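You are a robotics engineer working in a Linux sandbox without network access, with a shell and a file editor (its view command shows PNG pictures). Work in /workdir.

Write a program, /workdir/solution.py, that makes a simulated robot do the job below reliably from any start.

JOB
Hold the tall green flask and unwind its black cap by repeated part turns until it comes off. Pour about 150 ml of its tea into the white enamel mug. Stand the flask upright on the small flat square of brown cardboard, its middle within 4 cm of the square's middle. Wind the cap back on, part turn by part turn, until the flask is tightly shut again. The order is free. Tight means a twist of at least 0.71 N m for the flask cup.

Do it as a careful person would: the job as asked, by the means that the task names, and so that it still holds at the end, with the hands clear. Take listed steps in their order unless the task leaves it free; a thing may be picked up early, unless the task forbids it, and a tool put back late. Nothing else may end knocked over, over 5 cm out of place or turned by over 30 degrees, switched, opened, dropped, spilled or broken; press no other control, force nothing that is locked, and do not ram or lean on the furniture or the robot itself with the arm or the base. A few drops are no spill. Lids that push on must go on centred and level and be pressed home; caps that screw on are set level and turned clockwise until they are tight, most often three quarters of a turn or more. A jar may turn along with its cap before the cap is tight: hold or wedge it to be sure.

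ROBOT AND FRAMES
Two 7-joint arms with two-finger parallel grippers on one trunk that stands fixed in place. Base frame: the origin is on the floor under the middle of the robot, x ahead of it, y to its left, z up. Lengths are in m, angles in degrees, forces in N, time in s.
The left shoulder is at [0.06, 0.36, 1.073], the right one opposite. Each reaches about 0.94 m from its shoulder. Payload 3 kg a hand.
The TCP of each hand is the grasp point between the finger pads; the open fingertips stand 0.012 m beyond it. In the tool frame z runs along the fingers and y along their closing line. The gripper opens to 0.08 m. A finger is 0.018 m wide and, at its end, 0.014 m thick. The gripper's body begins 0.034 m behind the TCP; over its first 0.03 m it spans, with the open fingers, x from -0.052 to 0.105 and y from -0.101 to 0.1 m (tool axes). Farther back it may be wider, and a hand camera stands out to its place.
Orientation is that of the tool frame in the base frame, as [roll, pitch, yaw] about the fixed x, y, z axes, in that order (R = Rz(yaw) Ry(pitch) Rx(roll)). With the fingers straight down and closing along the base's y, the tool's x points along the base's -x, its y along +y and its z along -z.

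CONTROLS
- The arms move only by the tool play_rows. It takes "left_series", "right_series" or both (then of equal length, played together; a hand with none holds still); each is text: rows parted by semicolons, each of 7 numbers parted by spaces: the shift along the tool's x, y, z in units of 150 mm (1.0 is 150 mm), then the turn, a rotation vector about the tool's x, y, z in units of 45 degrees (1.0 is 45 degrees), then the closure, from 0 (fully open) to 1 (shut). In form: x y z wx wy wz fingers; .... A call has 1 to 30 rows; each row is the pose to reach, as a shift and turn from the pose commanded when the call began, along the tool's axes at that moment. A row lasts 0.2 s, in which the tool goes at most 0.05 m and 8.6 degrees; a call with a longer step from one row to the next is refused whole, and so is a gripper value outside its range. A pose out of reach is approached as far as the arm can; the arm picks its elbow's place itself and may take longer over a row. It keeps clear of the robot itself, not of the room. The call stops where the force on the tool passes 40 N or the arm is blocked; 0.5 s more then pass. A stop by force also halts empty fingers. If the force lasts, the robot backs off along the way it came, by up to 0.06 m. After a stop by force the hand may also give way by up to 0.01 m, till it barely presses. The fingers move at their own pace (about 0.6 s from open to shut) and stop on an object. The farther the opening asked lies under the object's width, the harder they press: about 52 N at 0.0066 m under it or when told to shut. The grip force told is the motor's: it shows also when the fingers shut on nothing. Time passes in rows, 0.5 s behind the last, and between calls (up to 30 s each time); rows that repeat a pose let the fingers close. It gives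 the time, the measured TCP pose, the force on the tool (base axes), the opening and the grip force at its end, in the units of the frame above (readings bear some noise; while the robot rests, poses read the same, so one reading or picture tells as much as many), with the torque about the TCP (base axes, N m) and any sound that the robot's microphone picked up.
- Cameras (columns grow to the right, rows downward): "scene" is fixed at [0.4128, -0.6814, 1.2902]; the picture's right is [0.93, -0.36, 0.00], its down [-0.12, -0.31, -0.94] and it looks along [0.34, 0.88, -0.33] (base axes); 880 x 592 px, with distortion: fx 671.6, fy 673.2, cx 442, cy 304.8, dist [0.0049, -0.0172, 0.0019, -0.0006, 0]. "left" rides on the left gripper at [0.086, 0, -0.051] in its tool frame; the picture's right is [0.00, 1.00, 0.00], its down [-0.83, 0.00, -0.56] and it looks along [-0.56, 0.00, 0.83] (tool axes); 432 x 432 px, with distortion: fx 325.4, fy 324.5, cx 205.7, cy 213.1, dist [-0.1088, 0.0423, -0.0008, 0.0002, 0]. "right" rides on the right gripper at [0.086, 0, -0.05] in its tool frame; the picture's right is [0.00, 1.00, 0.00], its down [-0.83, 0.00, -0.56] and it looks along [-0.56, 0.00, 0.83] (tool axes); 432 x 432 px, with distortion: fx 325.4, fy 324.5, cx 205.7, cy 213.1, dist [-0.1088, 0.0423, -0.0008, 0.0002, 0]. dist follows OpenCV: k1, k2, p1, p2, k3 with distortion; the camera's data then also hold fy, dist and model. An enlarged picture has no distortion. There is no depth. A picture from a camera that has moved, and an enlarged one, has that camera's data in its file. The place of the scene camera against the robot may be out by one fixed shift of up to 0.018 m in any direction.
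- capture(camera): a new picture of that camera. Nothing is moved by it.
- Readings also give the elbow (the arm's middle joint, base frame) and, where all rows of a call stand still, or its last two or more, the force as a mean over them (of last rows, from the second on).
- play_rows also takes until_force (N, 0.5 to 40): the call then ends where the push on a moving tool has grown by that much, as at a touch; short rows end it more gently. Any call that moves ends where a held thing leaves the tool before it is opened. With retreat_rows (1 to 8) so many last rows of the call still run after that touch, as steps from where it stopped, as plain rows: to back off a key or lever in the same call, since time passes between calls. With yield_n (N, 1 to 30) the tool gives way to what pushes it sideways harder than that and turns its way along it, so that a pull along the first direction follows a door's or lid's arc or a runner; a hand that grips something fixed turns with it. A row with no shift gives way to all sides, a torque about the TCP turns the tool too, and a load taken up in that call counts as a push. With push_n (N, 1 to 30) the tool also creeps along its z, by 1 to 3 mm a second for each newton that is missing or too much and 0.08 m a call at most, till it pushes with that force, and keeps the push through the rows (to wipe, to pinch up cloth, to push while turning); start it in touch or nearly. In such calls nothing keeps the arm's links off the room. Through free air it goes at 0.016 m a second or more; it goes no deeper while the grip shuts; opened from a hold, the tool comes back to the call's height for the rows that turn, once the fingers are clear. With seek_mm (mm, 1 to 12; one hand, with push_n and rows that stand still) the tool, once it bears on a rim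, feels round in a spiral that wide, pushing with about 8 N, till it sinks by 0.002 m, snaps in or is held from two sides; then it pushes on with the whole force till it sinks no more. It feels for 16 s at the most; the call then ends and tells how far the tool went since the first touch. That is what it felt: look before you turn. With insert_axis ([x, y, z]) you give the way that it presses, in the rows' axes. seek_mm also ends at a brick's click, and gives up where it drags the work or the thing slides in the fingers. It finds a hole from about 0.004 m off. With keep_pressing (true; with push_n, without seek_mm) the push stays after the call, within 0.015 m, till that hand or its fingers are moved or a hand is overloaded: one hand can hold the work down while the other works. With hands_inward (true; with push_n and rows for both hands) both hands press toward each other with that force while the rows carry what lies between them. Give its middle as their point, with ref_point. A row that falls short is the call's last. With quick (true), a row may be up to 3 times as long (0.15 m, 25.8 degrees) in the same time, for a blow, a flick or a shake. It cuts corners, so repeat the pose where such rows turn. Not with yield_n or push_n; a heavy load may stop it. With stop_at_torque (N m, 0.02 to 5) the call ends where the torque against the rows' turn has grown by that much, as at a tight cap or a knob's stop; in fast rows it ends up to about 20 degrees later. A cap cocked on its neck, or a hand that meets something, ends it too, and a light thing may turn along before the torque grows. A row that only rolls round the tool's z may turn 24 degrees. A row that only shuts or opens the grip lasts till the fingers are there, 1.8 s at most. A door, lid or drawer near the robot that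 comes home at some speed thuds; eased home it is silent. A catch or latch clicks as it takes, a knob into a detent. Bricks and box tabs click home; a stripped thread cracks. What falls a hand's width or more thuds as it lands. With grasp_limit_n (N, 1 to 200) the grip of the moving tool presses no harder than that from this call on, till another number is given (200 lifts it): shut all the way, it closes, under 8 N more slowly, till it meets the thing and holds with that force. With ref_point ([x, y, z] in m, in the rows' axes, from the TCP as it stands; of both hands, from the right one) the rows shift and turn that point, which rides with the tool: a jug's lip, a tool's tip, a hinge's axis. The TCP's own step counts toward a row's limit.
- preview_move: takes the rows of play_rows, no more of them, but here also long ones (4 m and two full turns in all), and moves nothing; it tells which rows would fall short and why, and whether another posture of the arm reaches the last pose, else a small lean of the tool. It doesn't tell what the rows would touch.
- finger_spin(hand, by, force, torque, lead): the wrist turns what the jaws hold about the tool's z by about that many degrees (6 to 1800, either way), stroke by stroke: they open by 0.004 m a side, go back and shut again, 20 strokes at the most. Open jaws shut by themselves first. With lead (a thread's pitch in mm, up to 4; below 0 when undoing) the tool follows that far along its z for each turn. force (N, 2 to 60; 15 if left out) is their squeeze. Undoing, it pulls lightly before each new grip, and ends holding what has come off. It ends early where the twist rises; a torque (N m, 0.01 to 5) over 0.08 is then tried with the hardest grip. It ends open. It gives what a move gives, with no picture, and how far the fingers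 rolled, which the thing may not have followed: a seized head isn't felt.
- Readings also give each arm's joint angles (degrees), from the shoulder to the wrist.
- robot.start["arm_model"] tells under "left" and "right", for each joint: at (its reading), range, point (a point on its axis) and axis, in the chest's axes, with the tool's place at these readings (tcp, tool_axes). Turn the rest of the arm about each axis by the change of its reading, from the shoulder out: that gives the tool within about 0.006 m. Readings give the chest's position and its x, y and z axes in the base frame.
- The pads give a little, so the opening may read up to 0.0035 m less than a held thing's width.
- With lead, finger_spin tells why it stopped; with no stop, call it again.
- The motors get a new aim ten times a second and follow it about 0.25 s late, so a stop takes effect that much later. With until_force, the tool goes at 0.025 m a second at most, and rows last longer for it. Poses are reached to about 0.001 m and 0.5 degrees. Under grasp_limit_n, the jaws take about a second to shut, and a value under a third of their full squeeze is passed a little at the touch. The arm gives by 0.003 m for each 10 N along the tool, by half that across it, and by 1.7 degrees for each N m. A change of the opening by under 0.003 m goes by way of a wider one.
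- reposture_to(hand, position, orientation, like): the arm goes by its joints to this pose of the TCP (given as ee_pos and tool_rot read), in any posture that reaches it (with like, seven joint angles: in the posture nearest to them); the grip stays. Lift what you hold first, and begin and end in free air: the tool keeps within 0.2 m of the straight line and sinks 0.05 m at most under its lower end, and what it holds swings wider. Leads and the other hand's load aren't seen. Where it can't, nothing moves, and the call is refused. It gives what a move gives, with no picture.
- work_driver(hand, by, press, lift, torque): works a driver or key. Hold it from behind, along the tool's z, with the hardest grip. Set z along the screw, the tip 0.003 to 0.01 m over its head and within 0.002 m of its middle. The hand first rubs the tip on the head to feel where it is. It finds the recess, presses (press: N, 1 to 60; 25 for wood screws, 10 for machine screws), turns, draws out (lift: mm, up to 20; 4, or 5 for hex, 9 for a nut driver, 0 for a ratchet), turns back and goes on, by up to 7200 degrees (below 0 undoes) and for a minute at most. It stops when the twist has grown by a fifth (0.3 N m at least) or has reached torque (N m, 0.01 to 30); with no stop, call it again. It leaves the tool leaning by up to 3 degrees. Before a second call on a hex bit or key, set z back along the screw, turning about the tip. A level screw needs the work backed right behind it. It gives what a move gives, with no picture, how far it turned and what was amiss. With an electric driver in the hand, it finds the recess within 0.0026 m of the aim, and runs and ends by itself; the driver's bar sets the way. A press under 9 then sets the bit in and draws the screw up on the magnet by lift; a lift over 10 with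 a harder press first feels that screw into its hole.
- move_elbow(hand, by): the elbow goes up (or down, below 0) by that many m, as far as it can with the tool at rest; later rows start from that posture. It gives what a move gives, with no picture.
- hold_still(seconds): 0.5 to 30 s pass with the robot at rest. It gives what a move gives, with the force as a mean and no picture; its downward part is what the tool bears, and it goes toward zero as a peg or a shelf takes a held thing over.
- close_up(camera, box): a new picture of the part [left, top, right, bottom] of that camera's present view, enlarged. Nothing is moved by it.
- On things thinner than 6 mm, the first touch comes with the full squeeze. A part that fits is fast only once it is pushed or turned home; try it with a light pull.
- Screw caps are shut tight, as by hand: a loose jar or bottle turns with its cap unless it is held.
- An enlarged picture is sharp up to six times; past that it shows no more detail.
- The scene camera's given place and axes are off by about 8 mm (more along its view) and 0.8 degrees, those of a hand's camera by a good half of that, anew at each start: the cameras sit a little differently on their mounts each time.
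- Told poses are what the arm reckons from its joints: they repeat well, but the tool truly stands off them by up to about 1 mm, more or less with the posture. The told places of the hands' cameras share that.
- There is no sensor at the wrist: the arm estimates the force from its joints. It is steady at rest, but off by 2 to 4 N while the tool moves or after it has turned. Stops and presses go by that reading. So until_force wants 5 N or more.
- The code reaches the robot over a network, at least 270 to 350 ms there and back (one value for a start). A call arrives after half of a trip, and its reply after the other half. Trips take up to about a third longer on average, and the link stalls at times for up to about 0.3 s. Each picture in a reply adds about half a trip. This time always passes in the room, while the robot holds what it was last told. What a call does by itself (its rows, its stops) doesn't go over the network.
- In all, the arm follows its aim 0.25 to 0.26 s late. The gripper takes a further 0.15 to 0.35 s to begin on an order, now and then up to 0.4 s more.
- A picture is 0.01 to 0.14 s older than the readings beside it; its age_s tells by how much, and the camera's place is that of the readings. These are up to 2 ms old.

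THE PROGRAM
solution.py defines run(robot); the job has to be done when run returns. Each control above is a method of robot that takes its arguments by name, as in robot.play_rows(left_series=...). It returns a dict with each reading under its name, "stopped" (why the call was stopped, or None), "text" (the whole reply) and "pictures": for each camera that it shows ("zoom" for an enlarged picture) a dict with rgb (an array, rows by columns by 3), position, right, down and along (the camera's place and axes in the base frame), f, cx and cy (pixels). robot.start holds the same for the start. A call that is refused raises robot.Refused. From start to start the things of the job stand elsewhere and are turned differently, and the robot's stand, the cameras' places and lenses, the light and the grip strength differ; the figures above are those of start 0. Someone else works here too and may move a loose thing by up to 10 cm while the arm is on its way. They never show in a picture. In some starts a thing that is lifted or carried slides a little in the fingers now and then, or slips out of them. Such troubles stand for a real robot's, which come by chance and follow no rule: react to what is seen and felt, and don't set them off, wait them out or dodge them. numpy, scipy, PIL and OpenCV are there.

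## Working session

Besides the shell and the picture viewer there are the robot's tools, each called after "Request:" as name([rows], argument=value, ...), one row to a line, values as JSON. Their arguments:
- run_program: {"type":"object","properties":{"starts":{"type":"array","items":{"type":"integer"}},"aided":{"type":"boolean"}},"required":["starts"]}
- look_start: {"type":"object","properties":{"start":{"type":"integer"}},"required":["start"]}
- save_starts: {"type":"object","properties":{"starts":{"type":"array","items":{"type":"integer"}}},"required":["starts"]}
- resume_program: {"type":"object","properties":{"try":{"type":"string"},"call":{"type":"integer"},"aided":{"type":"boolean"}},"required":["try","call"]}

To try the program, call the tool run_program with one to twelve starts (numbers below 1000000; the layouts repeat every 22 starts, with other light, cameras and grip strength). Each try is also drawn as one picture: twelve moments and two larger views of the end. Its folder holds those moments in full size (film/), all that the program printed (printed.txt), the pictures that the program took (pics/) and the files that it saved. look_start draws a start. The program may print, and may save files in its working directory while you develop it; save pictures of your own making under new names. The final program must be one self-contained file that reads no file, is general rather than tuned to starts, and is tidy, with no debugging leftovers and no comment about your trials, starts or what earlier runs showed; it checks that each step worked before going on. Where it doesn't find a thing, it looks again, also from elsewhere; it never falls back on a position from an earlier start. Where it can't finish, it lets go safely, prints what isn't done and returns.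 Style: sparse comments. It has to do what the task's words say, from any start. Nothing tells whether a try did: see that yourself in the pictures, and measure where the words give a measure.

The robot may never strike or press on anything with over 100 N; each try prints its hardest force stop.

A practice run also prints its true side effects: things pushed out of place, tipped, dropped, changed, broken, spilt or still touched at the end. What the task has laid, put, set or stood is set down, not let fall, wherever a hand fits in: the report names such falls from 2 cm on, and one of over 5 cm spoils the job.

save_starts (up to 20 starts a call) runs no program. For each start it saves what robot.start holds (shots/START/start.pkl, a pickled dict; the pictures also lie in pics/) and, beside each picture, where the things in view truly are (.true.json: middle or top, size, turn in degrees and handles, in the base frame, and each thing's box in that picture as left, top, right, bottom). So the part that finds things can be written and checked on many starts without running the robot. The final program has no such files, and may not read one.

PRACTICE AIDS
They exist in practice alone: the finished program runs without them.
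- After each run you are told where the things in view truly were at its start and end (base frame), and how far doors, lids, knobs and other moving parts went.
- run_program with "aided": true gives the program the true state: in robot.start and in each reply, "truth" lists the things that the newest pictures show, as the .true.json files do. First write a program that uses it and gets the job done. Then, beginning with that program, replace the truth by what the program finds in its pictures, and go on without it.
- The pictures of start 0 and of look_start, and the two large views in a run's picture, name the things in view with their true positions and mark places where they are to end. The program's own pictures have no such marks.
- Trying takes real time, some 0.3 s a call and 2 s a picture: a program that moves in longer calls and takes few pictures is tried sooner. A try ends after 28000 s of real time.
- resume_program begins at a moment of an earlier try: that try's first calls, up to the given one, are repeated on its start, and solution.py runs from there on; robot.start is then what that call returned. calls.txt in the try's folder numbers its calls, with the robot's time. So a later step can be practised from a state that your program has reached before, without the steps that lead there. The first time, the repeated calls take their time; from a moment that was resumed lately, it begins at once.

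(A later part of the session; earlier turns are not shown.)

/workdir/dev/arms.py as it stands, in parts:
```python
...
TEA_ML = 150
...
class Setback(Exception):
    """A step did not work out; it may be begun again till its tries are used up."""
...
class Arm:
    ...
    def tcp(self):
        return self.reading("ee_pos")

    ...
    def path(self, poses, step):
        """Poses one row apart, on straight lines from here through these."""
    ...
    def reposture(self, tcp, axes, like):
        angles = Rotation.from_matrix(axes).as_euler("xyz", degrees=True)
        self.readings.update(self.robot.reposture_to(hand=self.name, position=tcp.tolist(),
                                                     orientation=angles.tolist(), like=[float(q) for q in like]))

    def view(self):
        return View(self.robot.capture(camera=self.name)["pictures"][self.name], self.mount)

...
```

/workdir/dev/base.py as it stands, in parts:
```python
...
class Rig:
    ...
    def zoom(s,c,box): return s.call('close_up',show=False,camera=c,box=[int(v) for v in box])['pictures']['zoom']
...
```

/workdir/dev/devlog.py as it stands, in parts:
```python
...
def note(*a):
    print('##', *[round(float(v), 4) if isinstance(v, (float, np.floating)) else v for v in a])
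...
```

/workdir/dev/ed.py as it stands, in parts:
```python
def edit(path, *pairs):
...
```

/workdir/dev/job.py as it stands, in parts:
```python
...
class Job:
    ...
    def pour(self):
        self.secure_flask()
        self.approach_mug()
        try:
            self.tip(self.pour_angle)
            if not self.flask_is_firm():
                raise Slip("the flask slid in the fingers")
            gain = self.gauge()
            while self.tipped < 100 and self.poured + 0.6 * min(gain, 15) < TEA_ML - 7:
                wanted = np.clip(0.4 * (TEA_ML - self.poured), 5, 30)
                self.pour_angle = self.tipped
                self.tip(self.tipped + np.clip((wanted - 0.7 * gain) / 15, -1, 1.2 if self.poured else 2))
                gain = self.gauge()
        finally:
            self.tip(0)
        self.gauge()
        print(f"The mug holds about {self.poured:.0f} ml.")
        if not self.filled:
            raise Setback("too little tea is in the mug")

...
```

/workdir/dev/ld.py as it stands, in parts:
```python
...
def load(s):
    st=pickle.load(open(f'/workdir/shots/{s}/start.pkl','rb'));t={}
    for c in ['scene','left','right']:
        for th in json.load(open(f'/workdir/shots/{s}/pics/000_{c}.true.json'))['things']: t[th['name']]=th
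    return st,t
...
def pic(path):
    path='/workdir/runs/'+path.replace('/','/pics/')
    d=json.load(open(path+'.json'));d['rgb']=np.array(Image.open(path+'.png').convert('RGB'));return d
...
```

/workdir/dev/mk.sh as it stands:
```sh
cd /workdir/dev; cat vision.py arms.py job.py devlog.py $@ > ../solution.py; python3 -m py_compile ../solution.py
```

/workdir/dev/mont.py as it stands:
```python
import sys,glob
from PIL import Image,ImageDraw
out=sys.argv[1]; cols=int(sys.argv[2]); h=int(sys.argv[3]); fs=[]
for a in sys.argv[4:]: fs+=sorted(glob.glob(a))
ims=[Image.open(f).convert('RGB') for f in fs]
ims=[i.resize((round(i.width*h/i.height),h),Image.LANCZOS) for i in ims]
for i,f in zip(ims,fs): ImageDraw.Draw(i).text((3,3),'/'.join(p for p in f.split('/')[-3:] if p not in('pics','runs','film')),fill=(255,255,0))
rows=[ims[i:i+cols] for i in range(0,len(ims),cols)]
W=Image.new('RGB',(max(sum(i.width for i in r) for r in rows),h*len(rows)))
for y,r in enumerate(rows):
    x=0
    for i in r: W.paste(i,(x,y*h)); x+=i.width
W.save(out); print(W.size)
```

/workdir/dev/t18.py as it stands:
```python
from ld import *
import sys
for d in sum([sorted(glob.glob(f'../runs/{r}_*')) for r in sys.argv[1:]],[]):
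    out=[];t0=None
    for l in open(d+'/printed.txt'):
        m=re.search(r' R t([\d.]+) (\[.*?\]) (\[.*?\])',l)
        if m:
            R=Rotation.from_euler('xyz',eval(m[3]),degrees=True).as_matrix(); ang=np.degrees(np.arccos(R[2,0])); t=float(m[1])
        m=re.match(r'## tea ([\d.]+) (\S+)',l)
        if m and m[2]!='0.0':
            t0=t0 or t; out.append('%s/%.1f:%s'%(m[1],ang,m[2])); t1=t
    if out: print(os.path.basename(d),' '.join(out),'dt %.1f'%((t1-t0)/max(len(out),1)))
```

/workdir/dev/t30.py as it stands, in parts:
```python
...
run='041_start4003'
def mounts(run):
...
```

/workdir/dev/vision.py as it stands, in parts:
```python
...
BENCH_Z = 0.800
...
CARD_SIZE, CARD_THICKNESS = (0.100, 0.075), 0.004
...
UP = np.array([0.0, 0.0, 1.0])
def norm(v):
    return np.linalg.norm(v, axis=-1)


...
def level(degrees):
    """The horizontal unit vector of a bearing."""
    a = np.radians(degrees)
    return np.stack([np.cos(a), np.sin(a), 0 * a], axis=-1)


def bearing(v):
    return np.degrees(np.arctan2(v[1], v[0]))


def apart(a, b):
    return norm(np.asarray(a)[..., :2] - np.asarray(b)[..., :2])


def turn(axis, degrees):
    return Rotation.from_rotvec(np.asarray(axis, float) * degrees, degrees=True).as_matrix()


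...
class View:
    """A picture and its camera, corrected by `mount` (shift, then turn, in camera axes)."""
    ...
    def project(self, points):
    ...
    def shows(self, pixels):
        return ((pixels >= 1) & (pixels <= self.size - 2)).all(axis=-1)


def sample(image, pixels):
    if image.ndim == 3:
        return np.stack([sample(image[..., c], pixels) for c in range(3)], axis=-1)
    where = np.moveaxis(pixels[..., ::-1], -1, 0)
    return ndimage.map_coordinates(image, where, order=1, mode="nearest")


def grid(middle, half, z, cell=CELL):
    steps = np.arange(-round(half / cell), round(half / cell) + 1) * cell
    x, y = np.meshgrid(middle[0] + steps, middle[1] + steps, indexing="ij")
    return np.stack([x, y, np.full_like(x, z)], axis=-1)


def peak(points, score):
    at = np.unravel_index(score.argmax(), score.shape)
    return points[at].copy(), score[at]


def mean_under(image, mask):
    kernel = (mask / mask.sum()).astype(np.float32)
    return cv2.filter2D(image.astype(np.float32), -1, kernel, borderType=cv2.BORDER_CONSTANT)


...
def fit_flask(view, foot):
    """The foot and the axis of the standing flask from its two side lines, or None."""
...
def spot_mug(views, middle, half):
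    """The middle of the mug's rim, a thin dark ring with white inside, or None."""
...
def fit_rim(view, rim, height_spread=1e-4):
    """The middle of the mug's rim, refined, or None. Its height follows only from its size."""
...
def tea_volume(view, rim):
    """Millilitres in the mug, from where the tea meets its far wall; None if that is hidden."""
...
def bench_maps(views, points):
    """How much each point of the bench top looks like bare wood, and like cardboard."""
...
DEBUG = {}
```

View /workdir/pics/a.png

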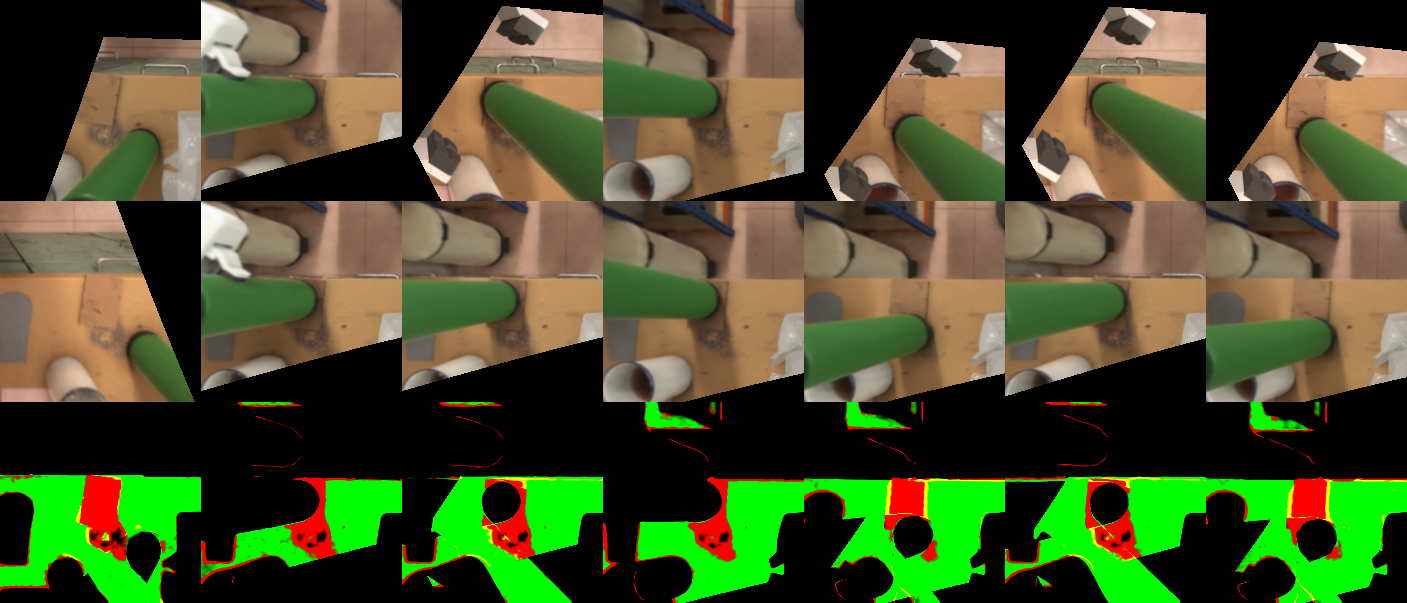

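```bash
cd /workdir && ls runs | wc -l; ls runs | cut -d_ -f1 | uniq -c | tr '\n' ' '; grep -h "TRUE enamel\|TRUE cardb" runs/040_start2042/printed.txt | head -5; grep -n "def spot_card" -A16 dev/vision.py; grep -n "def stand" -A22 dev/job.py; cat dev/ed.py; nproc
```

```text
157
      1 003       1 004       1 005       1 006       1 007       1 008       1 009       1 010       3 011       3 012       1 013       1 014       3 015       4 016       3 017      12 018      12 019      10 020       8 021      10 022       1 023       1 024       1 025       1 026       8 027       8 028       8 029       8 030      12 031      10 039      10 040      11 041       TRUE enamel mug [0.763, -0.185, 0.841] 0.0 1 
      TRUE cardboard scrap [0.604, -0.191, 0.802] -99.0 0 
      TRUE cardboard scrap [0.605, -0.191, 0.802] -99.0 0 
      TRUE cardboard scrap [0.604, -0.191, 0.802] -99.0 0 
      TRUE cardboard scrap [0.604, -0.19, 0.802] -99.0 0 
352:def spot_card(views, middle, half, least=0.5):
353-    """The middle of the cardboard, or None. Parts that are hidden count neither way."""
354-    points = grid(middle, half, BENCH_Z + CARD_THICKNESS)
355-    wood, card = bench_maps(views, points)
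356-    offsets = grid((0, 0), 0.08, 0)
357-    found = []
358-    for angle in range(0, 180, 10):
359-        beyond = (abs(offsets @ turn(UP, angle))[..., :2] - np.array(CARD_SIZE) / 2).max(axis=-1)
360-        border = (beyond > 0.004) & (beyond < 0.014)
361-        found.append(peak(points, mean_under(card - wood, beyond < 0) - mean_under(card, border)))
362-    middle, score = max(found, key=lambda f: f[1])
363-    DEBUG['card'] = score
364-    return middle if score > least else None
365-
366-
367-def bare_places(views, middle):
368-    """Places on the bench with a hand's width of bare wood around them."""
566:    def stand(self):
567-        right = self.right
568-        self.watch(self.card, bearing(side_axes(self.card)[:, 2]) + 40)
569-        self.refresh(self.left.view())
570-        self.secure_flask()
571-        if apart(self.foot, self.card) > 0.012:
572-            self.carry(self.card)
573-        self.release_flask()
574-        right.move((right.tcp - 0.06 * right.axes[:, 2] + 0.04 * UP, right.axes))
575-        views = [right.view(), self.left.view()]
576-        found, card = fit_flask(views[0], self.flask), spot_card(views, self.card, 0.2, 0.3)
577-        note('end', found, card, DEBUG['card'])
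578-        if card is not None:
579-            self.card = card
580-        if found is None or apart(found[0], self.card) > 0.03:
581-            raise Setback("the flask does not stand on the cardboard")
582-        self.stood = True
583-
584-    def withdraw(self):
585-        """Leave the flask standing on the bench, with both hands clear of it."""
586-        for retreat in (self.raise_left, self.release_flask):
587-            self.attempt(retreat)
588-
def edit(path, *pairs):
    s=open('/workdir/dev/'+path).read()
    for a,b in pairs:
        if isinstance(a,tuple):
            assert s.count(a[0])==1,(path,a,s.count(a[0]))
            i=s.index(a[0]); j=s.index(a[1],i+1); s=s[:i]+b+s[j:]
        else:
            assert s.count(a)==1,(path,a,s.count(a))
            s=s.replace(a,b)
    open('/workdir/dev/'+path,'w').write(s)
2
```

```bash
cd /workdir/dev && cat > t31.py <<'E'
import os; os.environ['OMP_NUM_THREADS']='1'; os.environ['OPENBLAS_NUM_THREADS']='1'
from vision import *
from ld import *
from t30 import mounts
from multiprocessing import Pool
cv2.setNumThreads(1)
def one(run):
    s=int(run.split('start')[1])
    card=np.r_[load(s%22)[1]['cardboard scrap']['centre'][:2],0.804]
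    names=sorted(os.path.basename(p)[:-4] for p in glob.glob(f'/workdir/runs/{run}/pics/*.png'))
    if not(names[-1].endswith('left') and names[-2].endswith('right')): return []
    M=mounts(run)
    L=[n for n in names if n.endswith('left')];R=[n for n in names if n.endswith('right')]
    out=[]
    for kind,ns in(('survey',[L[0],R[0]]),('g0',R[1:2]),('g1',R[2:3]),('before',L[-2:-1]),('end',names[-2:])):
        vs=[View(pic(f'{run}/{n}'),M[n.split('_')[1]][0]) for n in ns]
        pts=grid(card,0.22,0.804);w,c=bench_maps(vs,pts)
        col=[np.uint8(sample(v.rgb,v.project(pts))*v.shows(v.project(pts))[...,None]) for v in vs]
        out.append(dict(run=run,kind=kind,ns=ns,card=card,w=np.float16(w),c=np.float16(c),col=col,M=M))
    return out
if __name__=='__main__':
    runs=[r for r in sorted(os.listdir('/workdir/runs')) if r[:3] in('027','028','029','030','031','039','040','041')]
    D=sum(Pool(2).map(one,runs),[]);pickle.dump(D,open('cards.pkl','wb'));print(len(D))
E
time python3 t31.py
cat > t32.py <<'E'
import os; os.environ['OMP_NUM_THREADS']='1'
from vision import *
from ld import *
D=pickle.load(open('cards.pkl','rb'))
offsets = grid((0, 0), 0.08, 0)
B=[(abs(offsets @ turn(UP, angle))[..., :2] - np.array(CARD_SIZE) / 2).max(axis=-1) for angle in range(0,180,10)]
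def smap(w,c,bonus):
    return np.max([mean_under(c+bonus-w,b<0)-mean_under(c,(b>0.004)&(b<0.014)) for b in B],axis=0)
if __name__=='__main__':
  for kind in('survey','g0','g1','before','end'):
    R=[];N=[]
    for d in D:
        if d['kind']!=kind: continue
        w,c=np.float32(d['w']),np.float32(d['c']);pts=grid(d['card'],0.22,0.804);r=apart(pts,d['card'])
        s0=smap(w,c,0);s1=smap(w,c,(r<0.04)*np.clip(1-w-c,0,1))
        R.append([s0[r<0.015].max(),s0[r>0.04].max(),s1[r<0.015].max(),s1[r>0.03].max(),1000*r.flat[s1.argmax()]]);N.append(d['run'])
    R=np.array(R);print(kind,'true far | true far err');print(np.percentile(R,[0,5,50,95,100],axis=0))
    print([(n,r) for n,r in zip(N,R) if r[1]>0.55 or r[4]>15][:6])
E
time python3 t32.py
```

```text
365
survey true far | true far err
[[0.64 0.01 0.64 0.13 0.  ]
 [0.72 0.03 0.72 0.2  0.  ]
 [0.85 0.28 0.85 0.38 2.83]
 [0.96 0.43 0.96 0.51 6.32]
 [0.98 0.47 0.98 0.52 8.  ]]
[]
g0 true far | true far err
[[ 0.    0.    0.65  0.31  0.  ]
 [ 0.    0.01  0.66  0.34  0.  ]
 [ 0.21  0.1   0.71  0.52  4.47]
 [ 0.89  0.38  0.9   0.62 11.91]
 [ 0.93  0.55  0.93  0.68 18.44]]
[('031_start845210', array([ 0.54,  0.18,  0.71,  0.49, 18.  ])), ('039_start2029', array([ 0.06,  0.11,  0.69,  0.58, 15.62])), ('041_start4006', array([ 0.05,  0.21,  0.68,  0.68, 18.44]))]
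g1 true far | true far err
[[ 0.    0.    0.65  0.36  0.  ]
 [ 0.    0.    0.67  0.43  1.2 ]
 [ 0.04  0.11  0.67  0.53  8.25]
 [ 0.72  0.33  0.84  0.57 10.  ]
 [ 0.78  0.39  0.9   0.59 10.2 ]]
[]
before true far | true far err
[[ 0.03  0.02  0.62  0.21  0.  ]
 [ 0.05  0.04  0.65  0.25  1.2 ]
 [ 0.17  0.1   0.77  0.51  4.47]
 [ 0.97  0.28  0.97  0.65 19.27]
 [ 0.98  0.58  0.98  0.79 47.2 ]]
[('030_start46', array([ 0.09,  0.15,  0.65,  0.63, 24.17])), ('039_start2042', array([ 0.1 ,  0.58,  0.62,  0.79, 47.2 ])), ('040_start3002', array([ 0.13,  0.28,  0.7 ,  0.6 , 16.  ])), ('041_start4003', array([ 0.08,  0.41,  0.68,  0.71, 28.28])), ('041_start4006', array([ 0.03,  0.27,  0.63,  0.68, 24.41]))]
end true far | true far err
[[-0.21  0.01 -0.04  0.23  0.  ]
 [ 0.07  0.03  0.65  0.32  0.  ]
 [ 0.23  0.1   0.81  0.47  2.83]
 [ 0.36  0.25  0.9   0.56  9.67]
 [ 0.68  0.28  0.92  0.57 50.48]]
[('028_start12', array([ 0.26,  0.12,  0.79,  0.52, 16.49])), ('039_start2042', array([-0.21,  0.27, -0.04,  0.43, 50.48]))]
real	0m24.304s
user	0m40.448s
sys	0m2.456s

real	0m55.387s
user	0m55.256s
sys	0m0.120s
```

```bash
cd /workdir/dev && cat > t33.py <<'E'
from t32 import *
import sys
cv2.setNumThreads(2)
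disc=np.uint8(norm(grid((0,0),0.02,0))<0.0201)
def rough(col):
    l=np.log(np.float32(col)+8).mean(-1)
    return np.sqrt(cv2.GaussianBlur((cv2.GaussianBlur(l,(0,0),0.7)-cv2.GaussianBlur(l,(0,0),2.5))**2,(0,0),2))
for kind in('survey','g0','g1','before','end'):
    R=[];N=[]
    for d in D:
        if d['kind']!=kind: continue
        w,c=np.float32(d['w']),np.float32(d['c']);pts=grid(d['card'],0.22,0.804);r=apart(pts,d['card'])
        seen=np.minimum(w+c,1)
        sp=cv2.morphologyEx(seen,cv2.MORPH_CLOSE,disc)-seen
        s0=smap(w+sp,c,0)
        sl=np.s_[60:161,60:161]
        bare=min(mean_under((w*(1-c))[sl],b<0)[r[sl]<0.012].min() for b in B)
        R.append([s0[r<0.015].max(),s0[r>0.04].max(),bare]);N.append(d['run'])
    R=np.array(R);print(kind,'true far | bare');print(np.percentile(R,[0,5,50,95,100],axis=0))
    print([(n,r) for n,r in zip(N,R) if r[1]>0.45 or r[2]>0.06][:8])
E
time python3 t33.py
```

```text
survey true far | bare
[[ 0.64  0.01 -0.  ]
 [ 0.72  0.02  0.  ]
 [ 0.85  0.18  0.  ]
 [ 0.95  0.38  0.02]
 [ 0.98  0.44  0.04]]
[]
g0 true far | bare
[[ 0.    0.   -0.  ]
 [ 0.    0.   -0.  ]
 [ 0.21  0.08 -0.  ]
 [ 0.88  0.31  0.01]
 [ 0.93  0.38  0.02]]
[]
g1 true far | bare
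[[ 0.    0.   -0.  ]
 [ 0.    0.   -0.  ]
 [ 0.04  0.05 -0.  ]
 [ 0.71  0.28  0.01]
 [ 0.78  0.32  0.01]]
[]
before true far | bare
[[0.01 0.01 0.  ]
 [0.04 0.01 0.  ]
 [0.16 0.05 0.01]
 [0.96 0.19 0.03]
 [0.98 0.55 0.03]]
[('039_start2042', array([0.06, 0.55, 0.01], dtype=float32))]
end true far | bare
[[-0.23  0.    0.  ]
 [ 0.06  0.01  0.01]
 [ 0.22  0.04  0.02]
 [ 0.35  0.17  0.04]
 [ 0.67  0.26  0.39]]
[('039_start2042', array([-0.23,  0.26,  0.39], dtype=float32))]
real	0m35.107s
user	0m34.899s
sys	0m0.129s
```

```bash
cd /workdir/dev && cat > t34.py <<'E'
from vision import *
from ld import *
from t30 import mounts
import sys
run=sys.argv[1];s=int(run.split('start')[1])
M=mounts(run)
rim=np.r_[load(s%22)[1]['enamel mug']['centre'][:2],0.879];true=rim.copy()
names=sorted(os.path.basename(p)[:-4] for p in glob.glob(f'/workdir/runs/{run}/pics/*zoom.png'))
for i,n in enumerate(names):
    v=View(pic(f'{run}/{n}'),M['left'][0])
    if i<2:
        rim=fit_rim(v,spot_mug([v],rim,0.03),0.002);print((rim-true)*1000);continue
    r=fit_rim(v,rim);t=tea_volume(v,r);print(n[:3],None if t is None else round(t),end=' | ')
E
python3 t34.py 041_start4003; echo; sed -n '66,112p' ../runs/041_start4003/calls.txt | tr '\n' ';'; cd ../runs/041_start4003/pics; python3 /workdir/dev/mont.py /workdir/pics/a.png 5 300 $(ls *zoom.png | tail -10); cd /workdir/dev; python3 t18.py 040 | cut -c1-260
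```

```text
[-16.99   1.48  -2.45]
[-16.71   1.2   -2.77]
080 0 | 083 0 | 085 0 | 087 0 | 089 0 | 092 0 | 094 0 | 096 0 | 098 0 | 101 5 | 103 34 | 105 59 | 107 93 | 109 120 | 112 132 | 114 132 | 116 132 | 118 140 | 121 140 | 123 154 | 125 169 | 
66 104.1 s play_rows;67 104.4 s close_up;68 105.6 s play_rows;69 105.9 s close_up;70 107.1 s play_rows;71 107.4 s close_up;72 108.6 s play_rows;73 108.9 s close_up;74 110.2 s play_rows;75 110.5 s close_up;76 111.7 s play_rows;77 112.0 s close_up;78 113.3 s play_rows;79 113.6 s close_up;80 114.8 s play_rows;81 115.1 s close_up;82 116.3 s play_rows;83 116.6 s close_up;84 117.8 s play_rows;85 118.2 s close_up;86 119.4 s play_rows;87 119.7 s close_up;88 120.9 s play_rows;89 121.2 s close_up;90 122.4 s play_rows;91 122.7 s close_up;92 123.9 s play_rows;93 124.2 s close_up;94 125.4 s play_rows;95 125.7 s close_up;96 126.9 s play_rows;97 127.3 s close_up;98 128.4 s play_rows;99 128.8 s close_up;100 129.9 s play_rows;101 130.3 s close_up;102 131.5 s play_rows;103 131.8 s close_up;104 135.4 s play_rows;105 135.7 s close_up;106 136.2 s capture;107 138.0 s play_rows;108 138.3 s capture;109 140.1 s play_rows;110 140.4 s capture;111 143.8 s play_rows;112 144.8 s play_rows;(1500, 600)
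040_start130555 84.0/84.2:12 85.2/84.9:39 85.9/86.2:71 86.5/86.5:103 86.2/86.1:120 86.2/86.1:123 86.8/87.0:137 0/0.5:150 dt 1.8
040_start2024 84.0/83.7:12 85.2/85.3:42 85.8/85.9:76 86.2/85.9:96 86.7/87.0:115 86.7/87.0:137 0/0.3:152 dt 1.8
040_start2042 84.0/83.9:5 85.2/85.0:20 86.4/86.6:61 86.5/86.7:98 86.1/86.2:113 86.4/86.4:118 87.1/87.0:127 87.2/87.1:130 87.6/87.7:145 0/0.3:164 dt 1.7
040_start2087 84.0/83.9:5 85.2/85.2:32 85.9/85.9:64 86.5/86.6:88 87.0/86.9:113 86.8/86.9:127 86.7/86.5:140 0/0.7:147 dt 1.7
040_start2099 84.0/84.3:5 85.2/85.0:37 85.7/85.7:61 86.6/86.6:88 87.0/86.8:113 86.8/86.9:130 86.5/86.9:140 0/0.2:154 dt 1.6
040_start3001 84.0/83.9:17 85.2/85.0:32 86.4/86.4:69 86.7/87.2:100 86.5/86.2:125 86.0/85.9:125 86.7/86.9:135 86.7/86.8:142 0/0.6:152 dt 1.7
040_start3002 84.0/84.0:7 85.2/85.2:29 86.2/86.3:59 86.8/86.4:93 86.7/87.2:127 85.7/85.5:132 86.0/85.8:142 0/0.8:142 dt 1.6
040_start3003 84.0/84.2:15 85.2/85.3:47 85.7/86.0:83 85.8/85.5:100 86.3/86.2:110 86.9/86.8:127 86.7/86.8:142 0/0.6:157 dt 1.8
040_start3004 84.0/83.8:5 85.2/85.4:42 85.5/85.3:71 86.1/86.0:86 87.1/87.3:113 86.9/87.0:135 0/0.8:150 dt 1.9
040_start3005 84.0/84.1:15 85.2/85.1:42 85.9/86.1:76 86.3/86.4:103 86.3/86.5:120 86.3/86.0:127 86.6/86.4:127 87.2/87.0:142 0/1.0:157 dt 1.6/workdir/dev/t18.py:8: RuntimeWarning: invalid value encountered in arccos
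  R=Rotation.from_euler('xyz',eval(m[3]),degrees=True).as_matrix(); ang=np.degrees(np.arccos(R[2,0])); t=float(m[1])
```

View /workdir/pics/a.png

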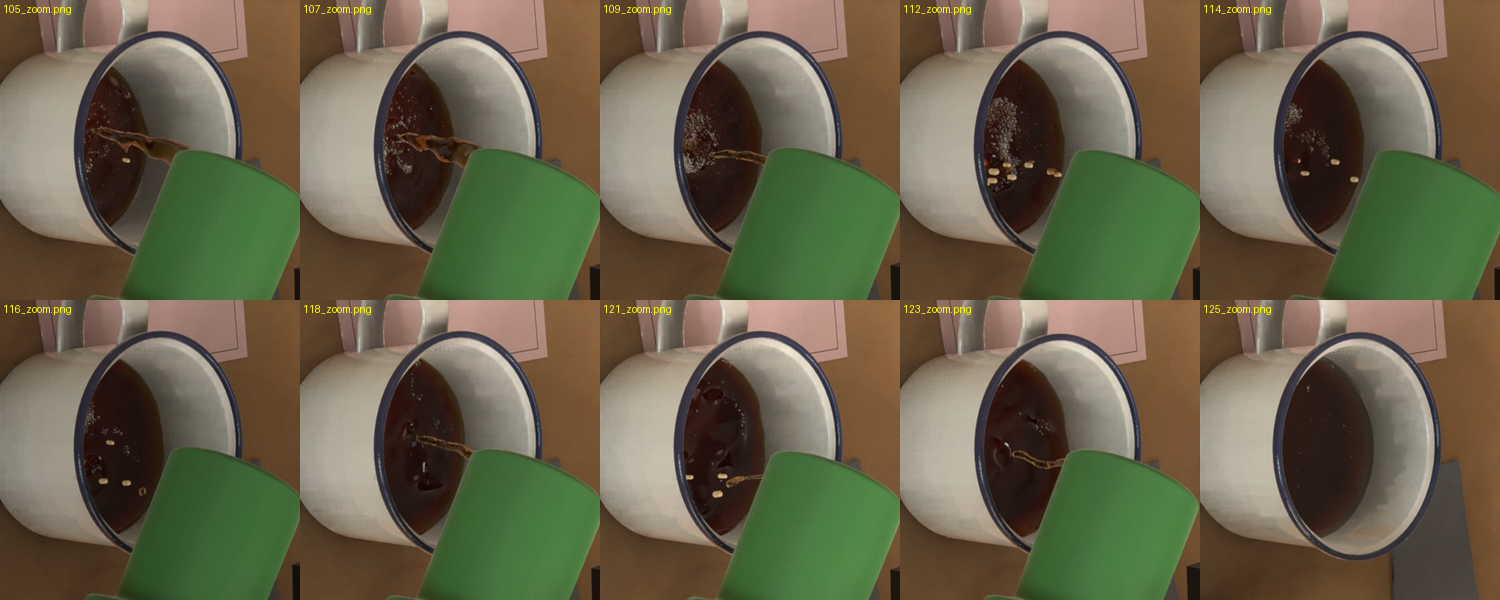

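```bash
cd /workdir/dev && python3 - <<'E'
from ed import edit
edit('vision.py',(('def spot_card(','def bare_places'),'''def card_outlines():
    """For each way that the cardboard may be turned, how far each cell lies beyond its edge."""
    offsets = grid((0, 0), 0.08, 0)
    return [(abs(offsets @ turn(UP, angle))[..., :2] - np.array(CARD_SIZE) / 2).max(axis=-1)
            for angle in range(0, 180, 10)]


def spot_card(views, middle, half, least=0.5):
    """The middle of the cardboard, or None. Hidden parts count neither way, the specks of worn wood against."""
    points = grid(middle, half, BENCH_Z + CARD_THICKNESS)
    wood, card = bench_maps(views, points)
    seen = np.float32(np.minimum(wood + card, 1))
    specks = cv2.morphologyEx(seen, cv2.MORPH_BLACKHAT, np.uint8(norm(grid((0, 0), 0.02, 0)) < 0.021))
    found = [peak(points, mean_under(card - wood - specks, beyond < 0) - mean_under(card, abs(beyond - 0.009) < 0.005))
             for beyond in card_outlines()]
    middle, score = max(found, key=lambda f: f[1])
    DEBUG['card'] = score
    return middle if score > least else None


def card_is_gone(views, middle):
    """Whether bare wood shows where the cardboard should be."""
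    points = grid(middle, 0.2, BENCH_Z + CARD_THICKNESS)
    wood, card = bench_maps(views, points)
    near = apart(points, middle) < 0.012
    DEBUG['bare'] = min(mean_under(wood * (1 - card), beyond < 0)[near].min() for beyond in card_outlines())
    return min(mean_under(wood * (1 - card), beyond < 0)[near].min() for beyond in card_outlines()) > 0.1


'''))
edit('job.py',(('        found, card = fit_flask(views[0]','            raise Setback("the flask does not stand'),'''        gone = card_is_gone(views, self.card)
        found, card = fit_flask(views[0], self.flask), spot_card(views, self.card, 0.2, 0.2 if gone else 0.55)
        note('end', found, card, DEBUG['card'], DEBUG['bare'])
        if card is not None:
            self.card, gone = card, False
        if gone or found is None or apart(found[0], self.card) > 0.025:
'''),
('self.poured + 0.6 * min(gain, 15) < TEA_ML - 7','self.poured + 0.4 * min(gain, 15) < TEA_ML - 11'))
edit('arms.py',(('        angles = Rotation.from_matrix(axes).as_euler','    def view(self)'),'''        yaw = bearing(axes[:, 0])
        rest = turn(UP, -yaw) @ axes
        angles = np.r_[-bearing(rest[1, 1:]), -bearing(rest[::2, 0]), yaw]
        self.readings.update(self.robot.reposture_to(hand=self.name, position=tcp.tolist(),
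                                                     orientation=angles.tolist(), like=[float(q) for q in like]))

'''))
from vision import *
for axes in [Rotation.random().as_matrix() for _ in range(5)]+[np.c_[UP,np.cross(level(a),UP),level(a)] for a in (10,50,-30)]+[np.diag([-1.,1,-1])]:
    yaw = bearing(axes[:, 0]);rest = turn(UP, -yaw) @ axes
    angles = np.r_[-bearing(rest[1, 1:]), -bearing(rest[::2, 0]), yaw]
    print(angles.round(1),abs(Rotation.from_euler('xyz',angles,degrees=True).as_matrix()-axes).max())
E
time python3 t20.py
```

```text
[133.2  53.2  37.6] 2.220446049250313e-16
[-160.6  -79.8 -110.5] 4.163336342344337e-16
[ 53.7 -35.4 164.8] 1.6653345369377348e-16
[-41.1 -59.  133. ] 2.220446049250313e-16
[  12.4  -11.7 -124. ] 2.220446049250313e-16
[-170.  -90.    0.] 2.220446049250313e-16
[-130.  -90.    0.] 2.220446049250313e-16
[150. -90.   0.] 1.249000902703301e-16
[-180.   -0.  180.] 1.2246467991473532e-16
start cal flask mug score card score
[[   0.      0.67    1.      6.      0.44    0.      0.62]
 [   8.      0.75    2.     11.      0.55    1.      0.75]
 [2039.      0.93    7.     15.      0.75    3.      0.86]
 [2220.      1.     20.     21.      0.89    6.      0.95]
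 [2308.      1.     42.    999.      0.96    8.      0.96]]
[[   7.      0.69    6.     13.      0.7     2.      0.85]
 [   9.      1.      8.     17.      0.5     6.      0.81]
 [  16.      0.88   11.      9.      0.68    2.      0.62]
 [  31.      0.91    8.    999.      0.47    2.      0.82]
 [2009.      1.      6.     15.      0.57    4.      0.87]
 [2016.      0.96    5.     16.      0.58    5.      0.77]
 [2025.      0.9    28.     12.      0.77    6.      0.91]
 [2029.      0.67    9.     19.      0.76    4.      0.83]
 [2033.      0.94    8.     13.      0.55    4.      0.75]
 [2042.      0.71    6.     11.      0.67    2.      0.87]
 [2055.      0.88    4.     17.      0.58    4.      0.8 ]
 [2060.      0.74    8.     15.      0.69    1.      0.87]
 [2063.      0.96    1.    999.      0.44    8.      0.95]
 [2066.      1.     42.     16.      0.6     2.      0.88]
 [2076.      1.     26.     19.      0.72    4.      0.84]
 [2077.      0.94    4.     15.      0.52    2.      0.85]
 [2082.      0.88    5.     15.      0.51    1.      0.86]
 [2087.      1.     15.    999.      0.45    5.      0.78]
 [2088.      1.     21.    999.      0.48    4.      0.87]
 [2089.      1.      3.     13.      0.54    4.      0.88]
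 [2094.      1.      6.     11.      0.55    4.      0.96]
 [2099.      0.9     8.      9.      0.56    2.      0.73]]
real	1m17.346s
user	2m24.304s
sys	0m7.201s
```

```bash
cd /workdir/dev && cat > t35.py <<'E'
from t30 import *
np.set_printoptions(precision=3)
M=mounts(run)
V=lambda n:View(pic(f'{run}/{n}'),M[n.split('_')[1]][0])
for card in(np.array([0.646,-0.115,0.804]),np.array([0.712,-0.097,0.804])):
  for ns in(['170_left'],['180_right','181_left'],['202_right','203_left'],['239_right','240_left'],['263_right','264_left']):
    vs=[V(n) for n in ns];g=card_is_gone(vs,card)
    print(ns,g,round(float(DEBUG['bare']),2),spot_card(vs,card,0.2,0.2 if g else 0.55),round(float(DEBUG['card']),2))
E
python3 t35.py; sh mk.sh
```

```text
['170_left'] False 0.0 None 0.42
['180_right', '181_left'] False 0.01 None 0.32
['202_right', '203_left'] False 0.0 [ 0.646 -0.111  0.804] 0.64
['239_right', '240_left'] False 0.02 None 0.26
['263_right', '264_left'] False 0.0 [ 0.648 -0.111  0.804] 0.67
['170_left'] False 0.07 None 0.42
['180_right', '181_left'] False 0.07 None 0.32
['202_right', '203_left'] False 0.02 [ 0.648 -0.111  0.804] 0.63
['239_right', '240_left'] False 0.08 None 0.28
['263_right', '264_left'] False 0.01 [ 0.648 -0.109  0.804] 0.67
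```

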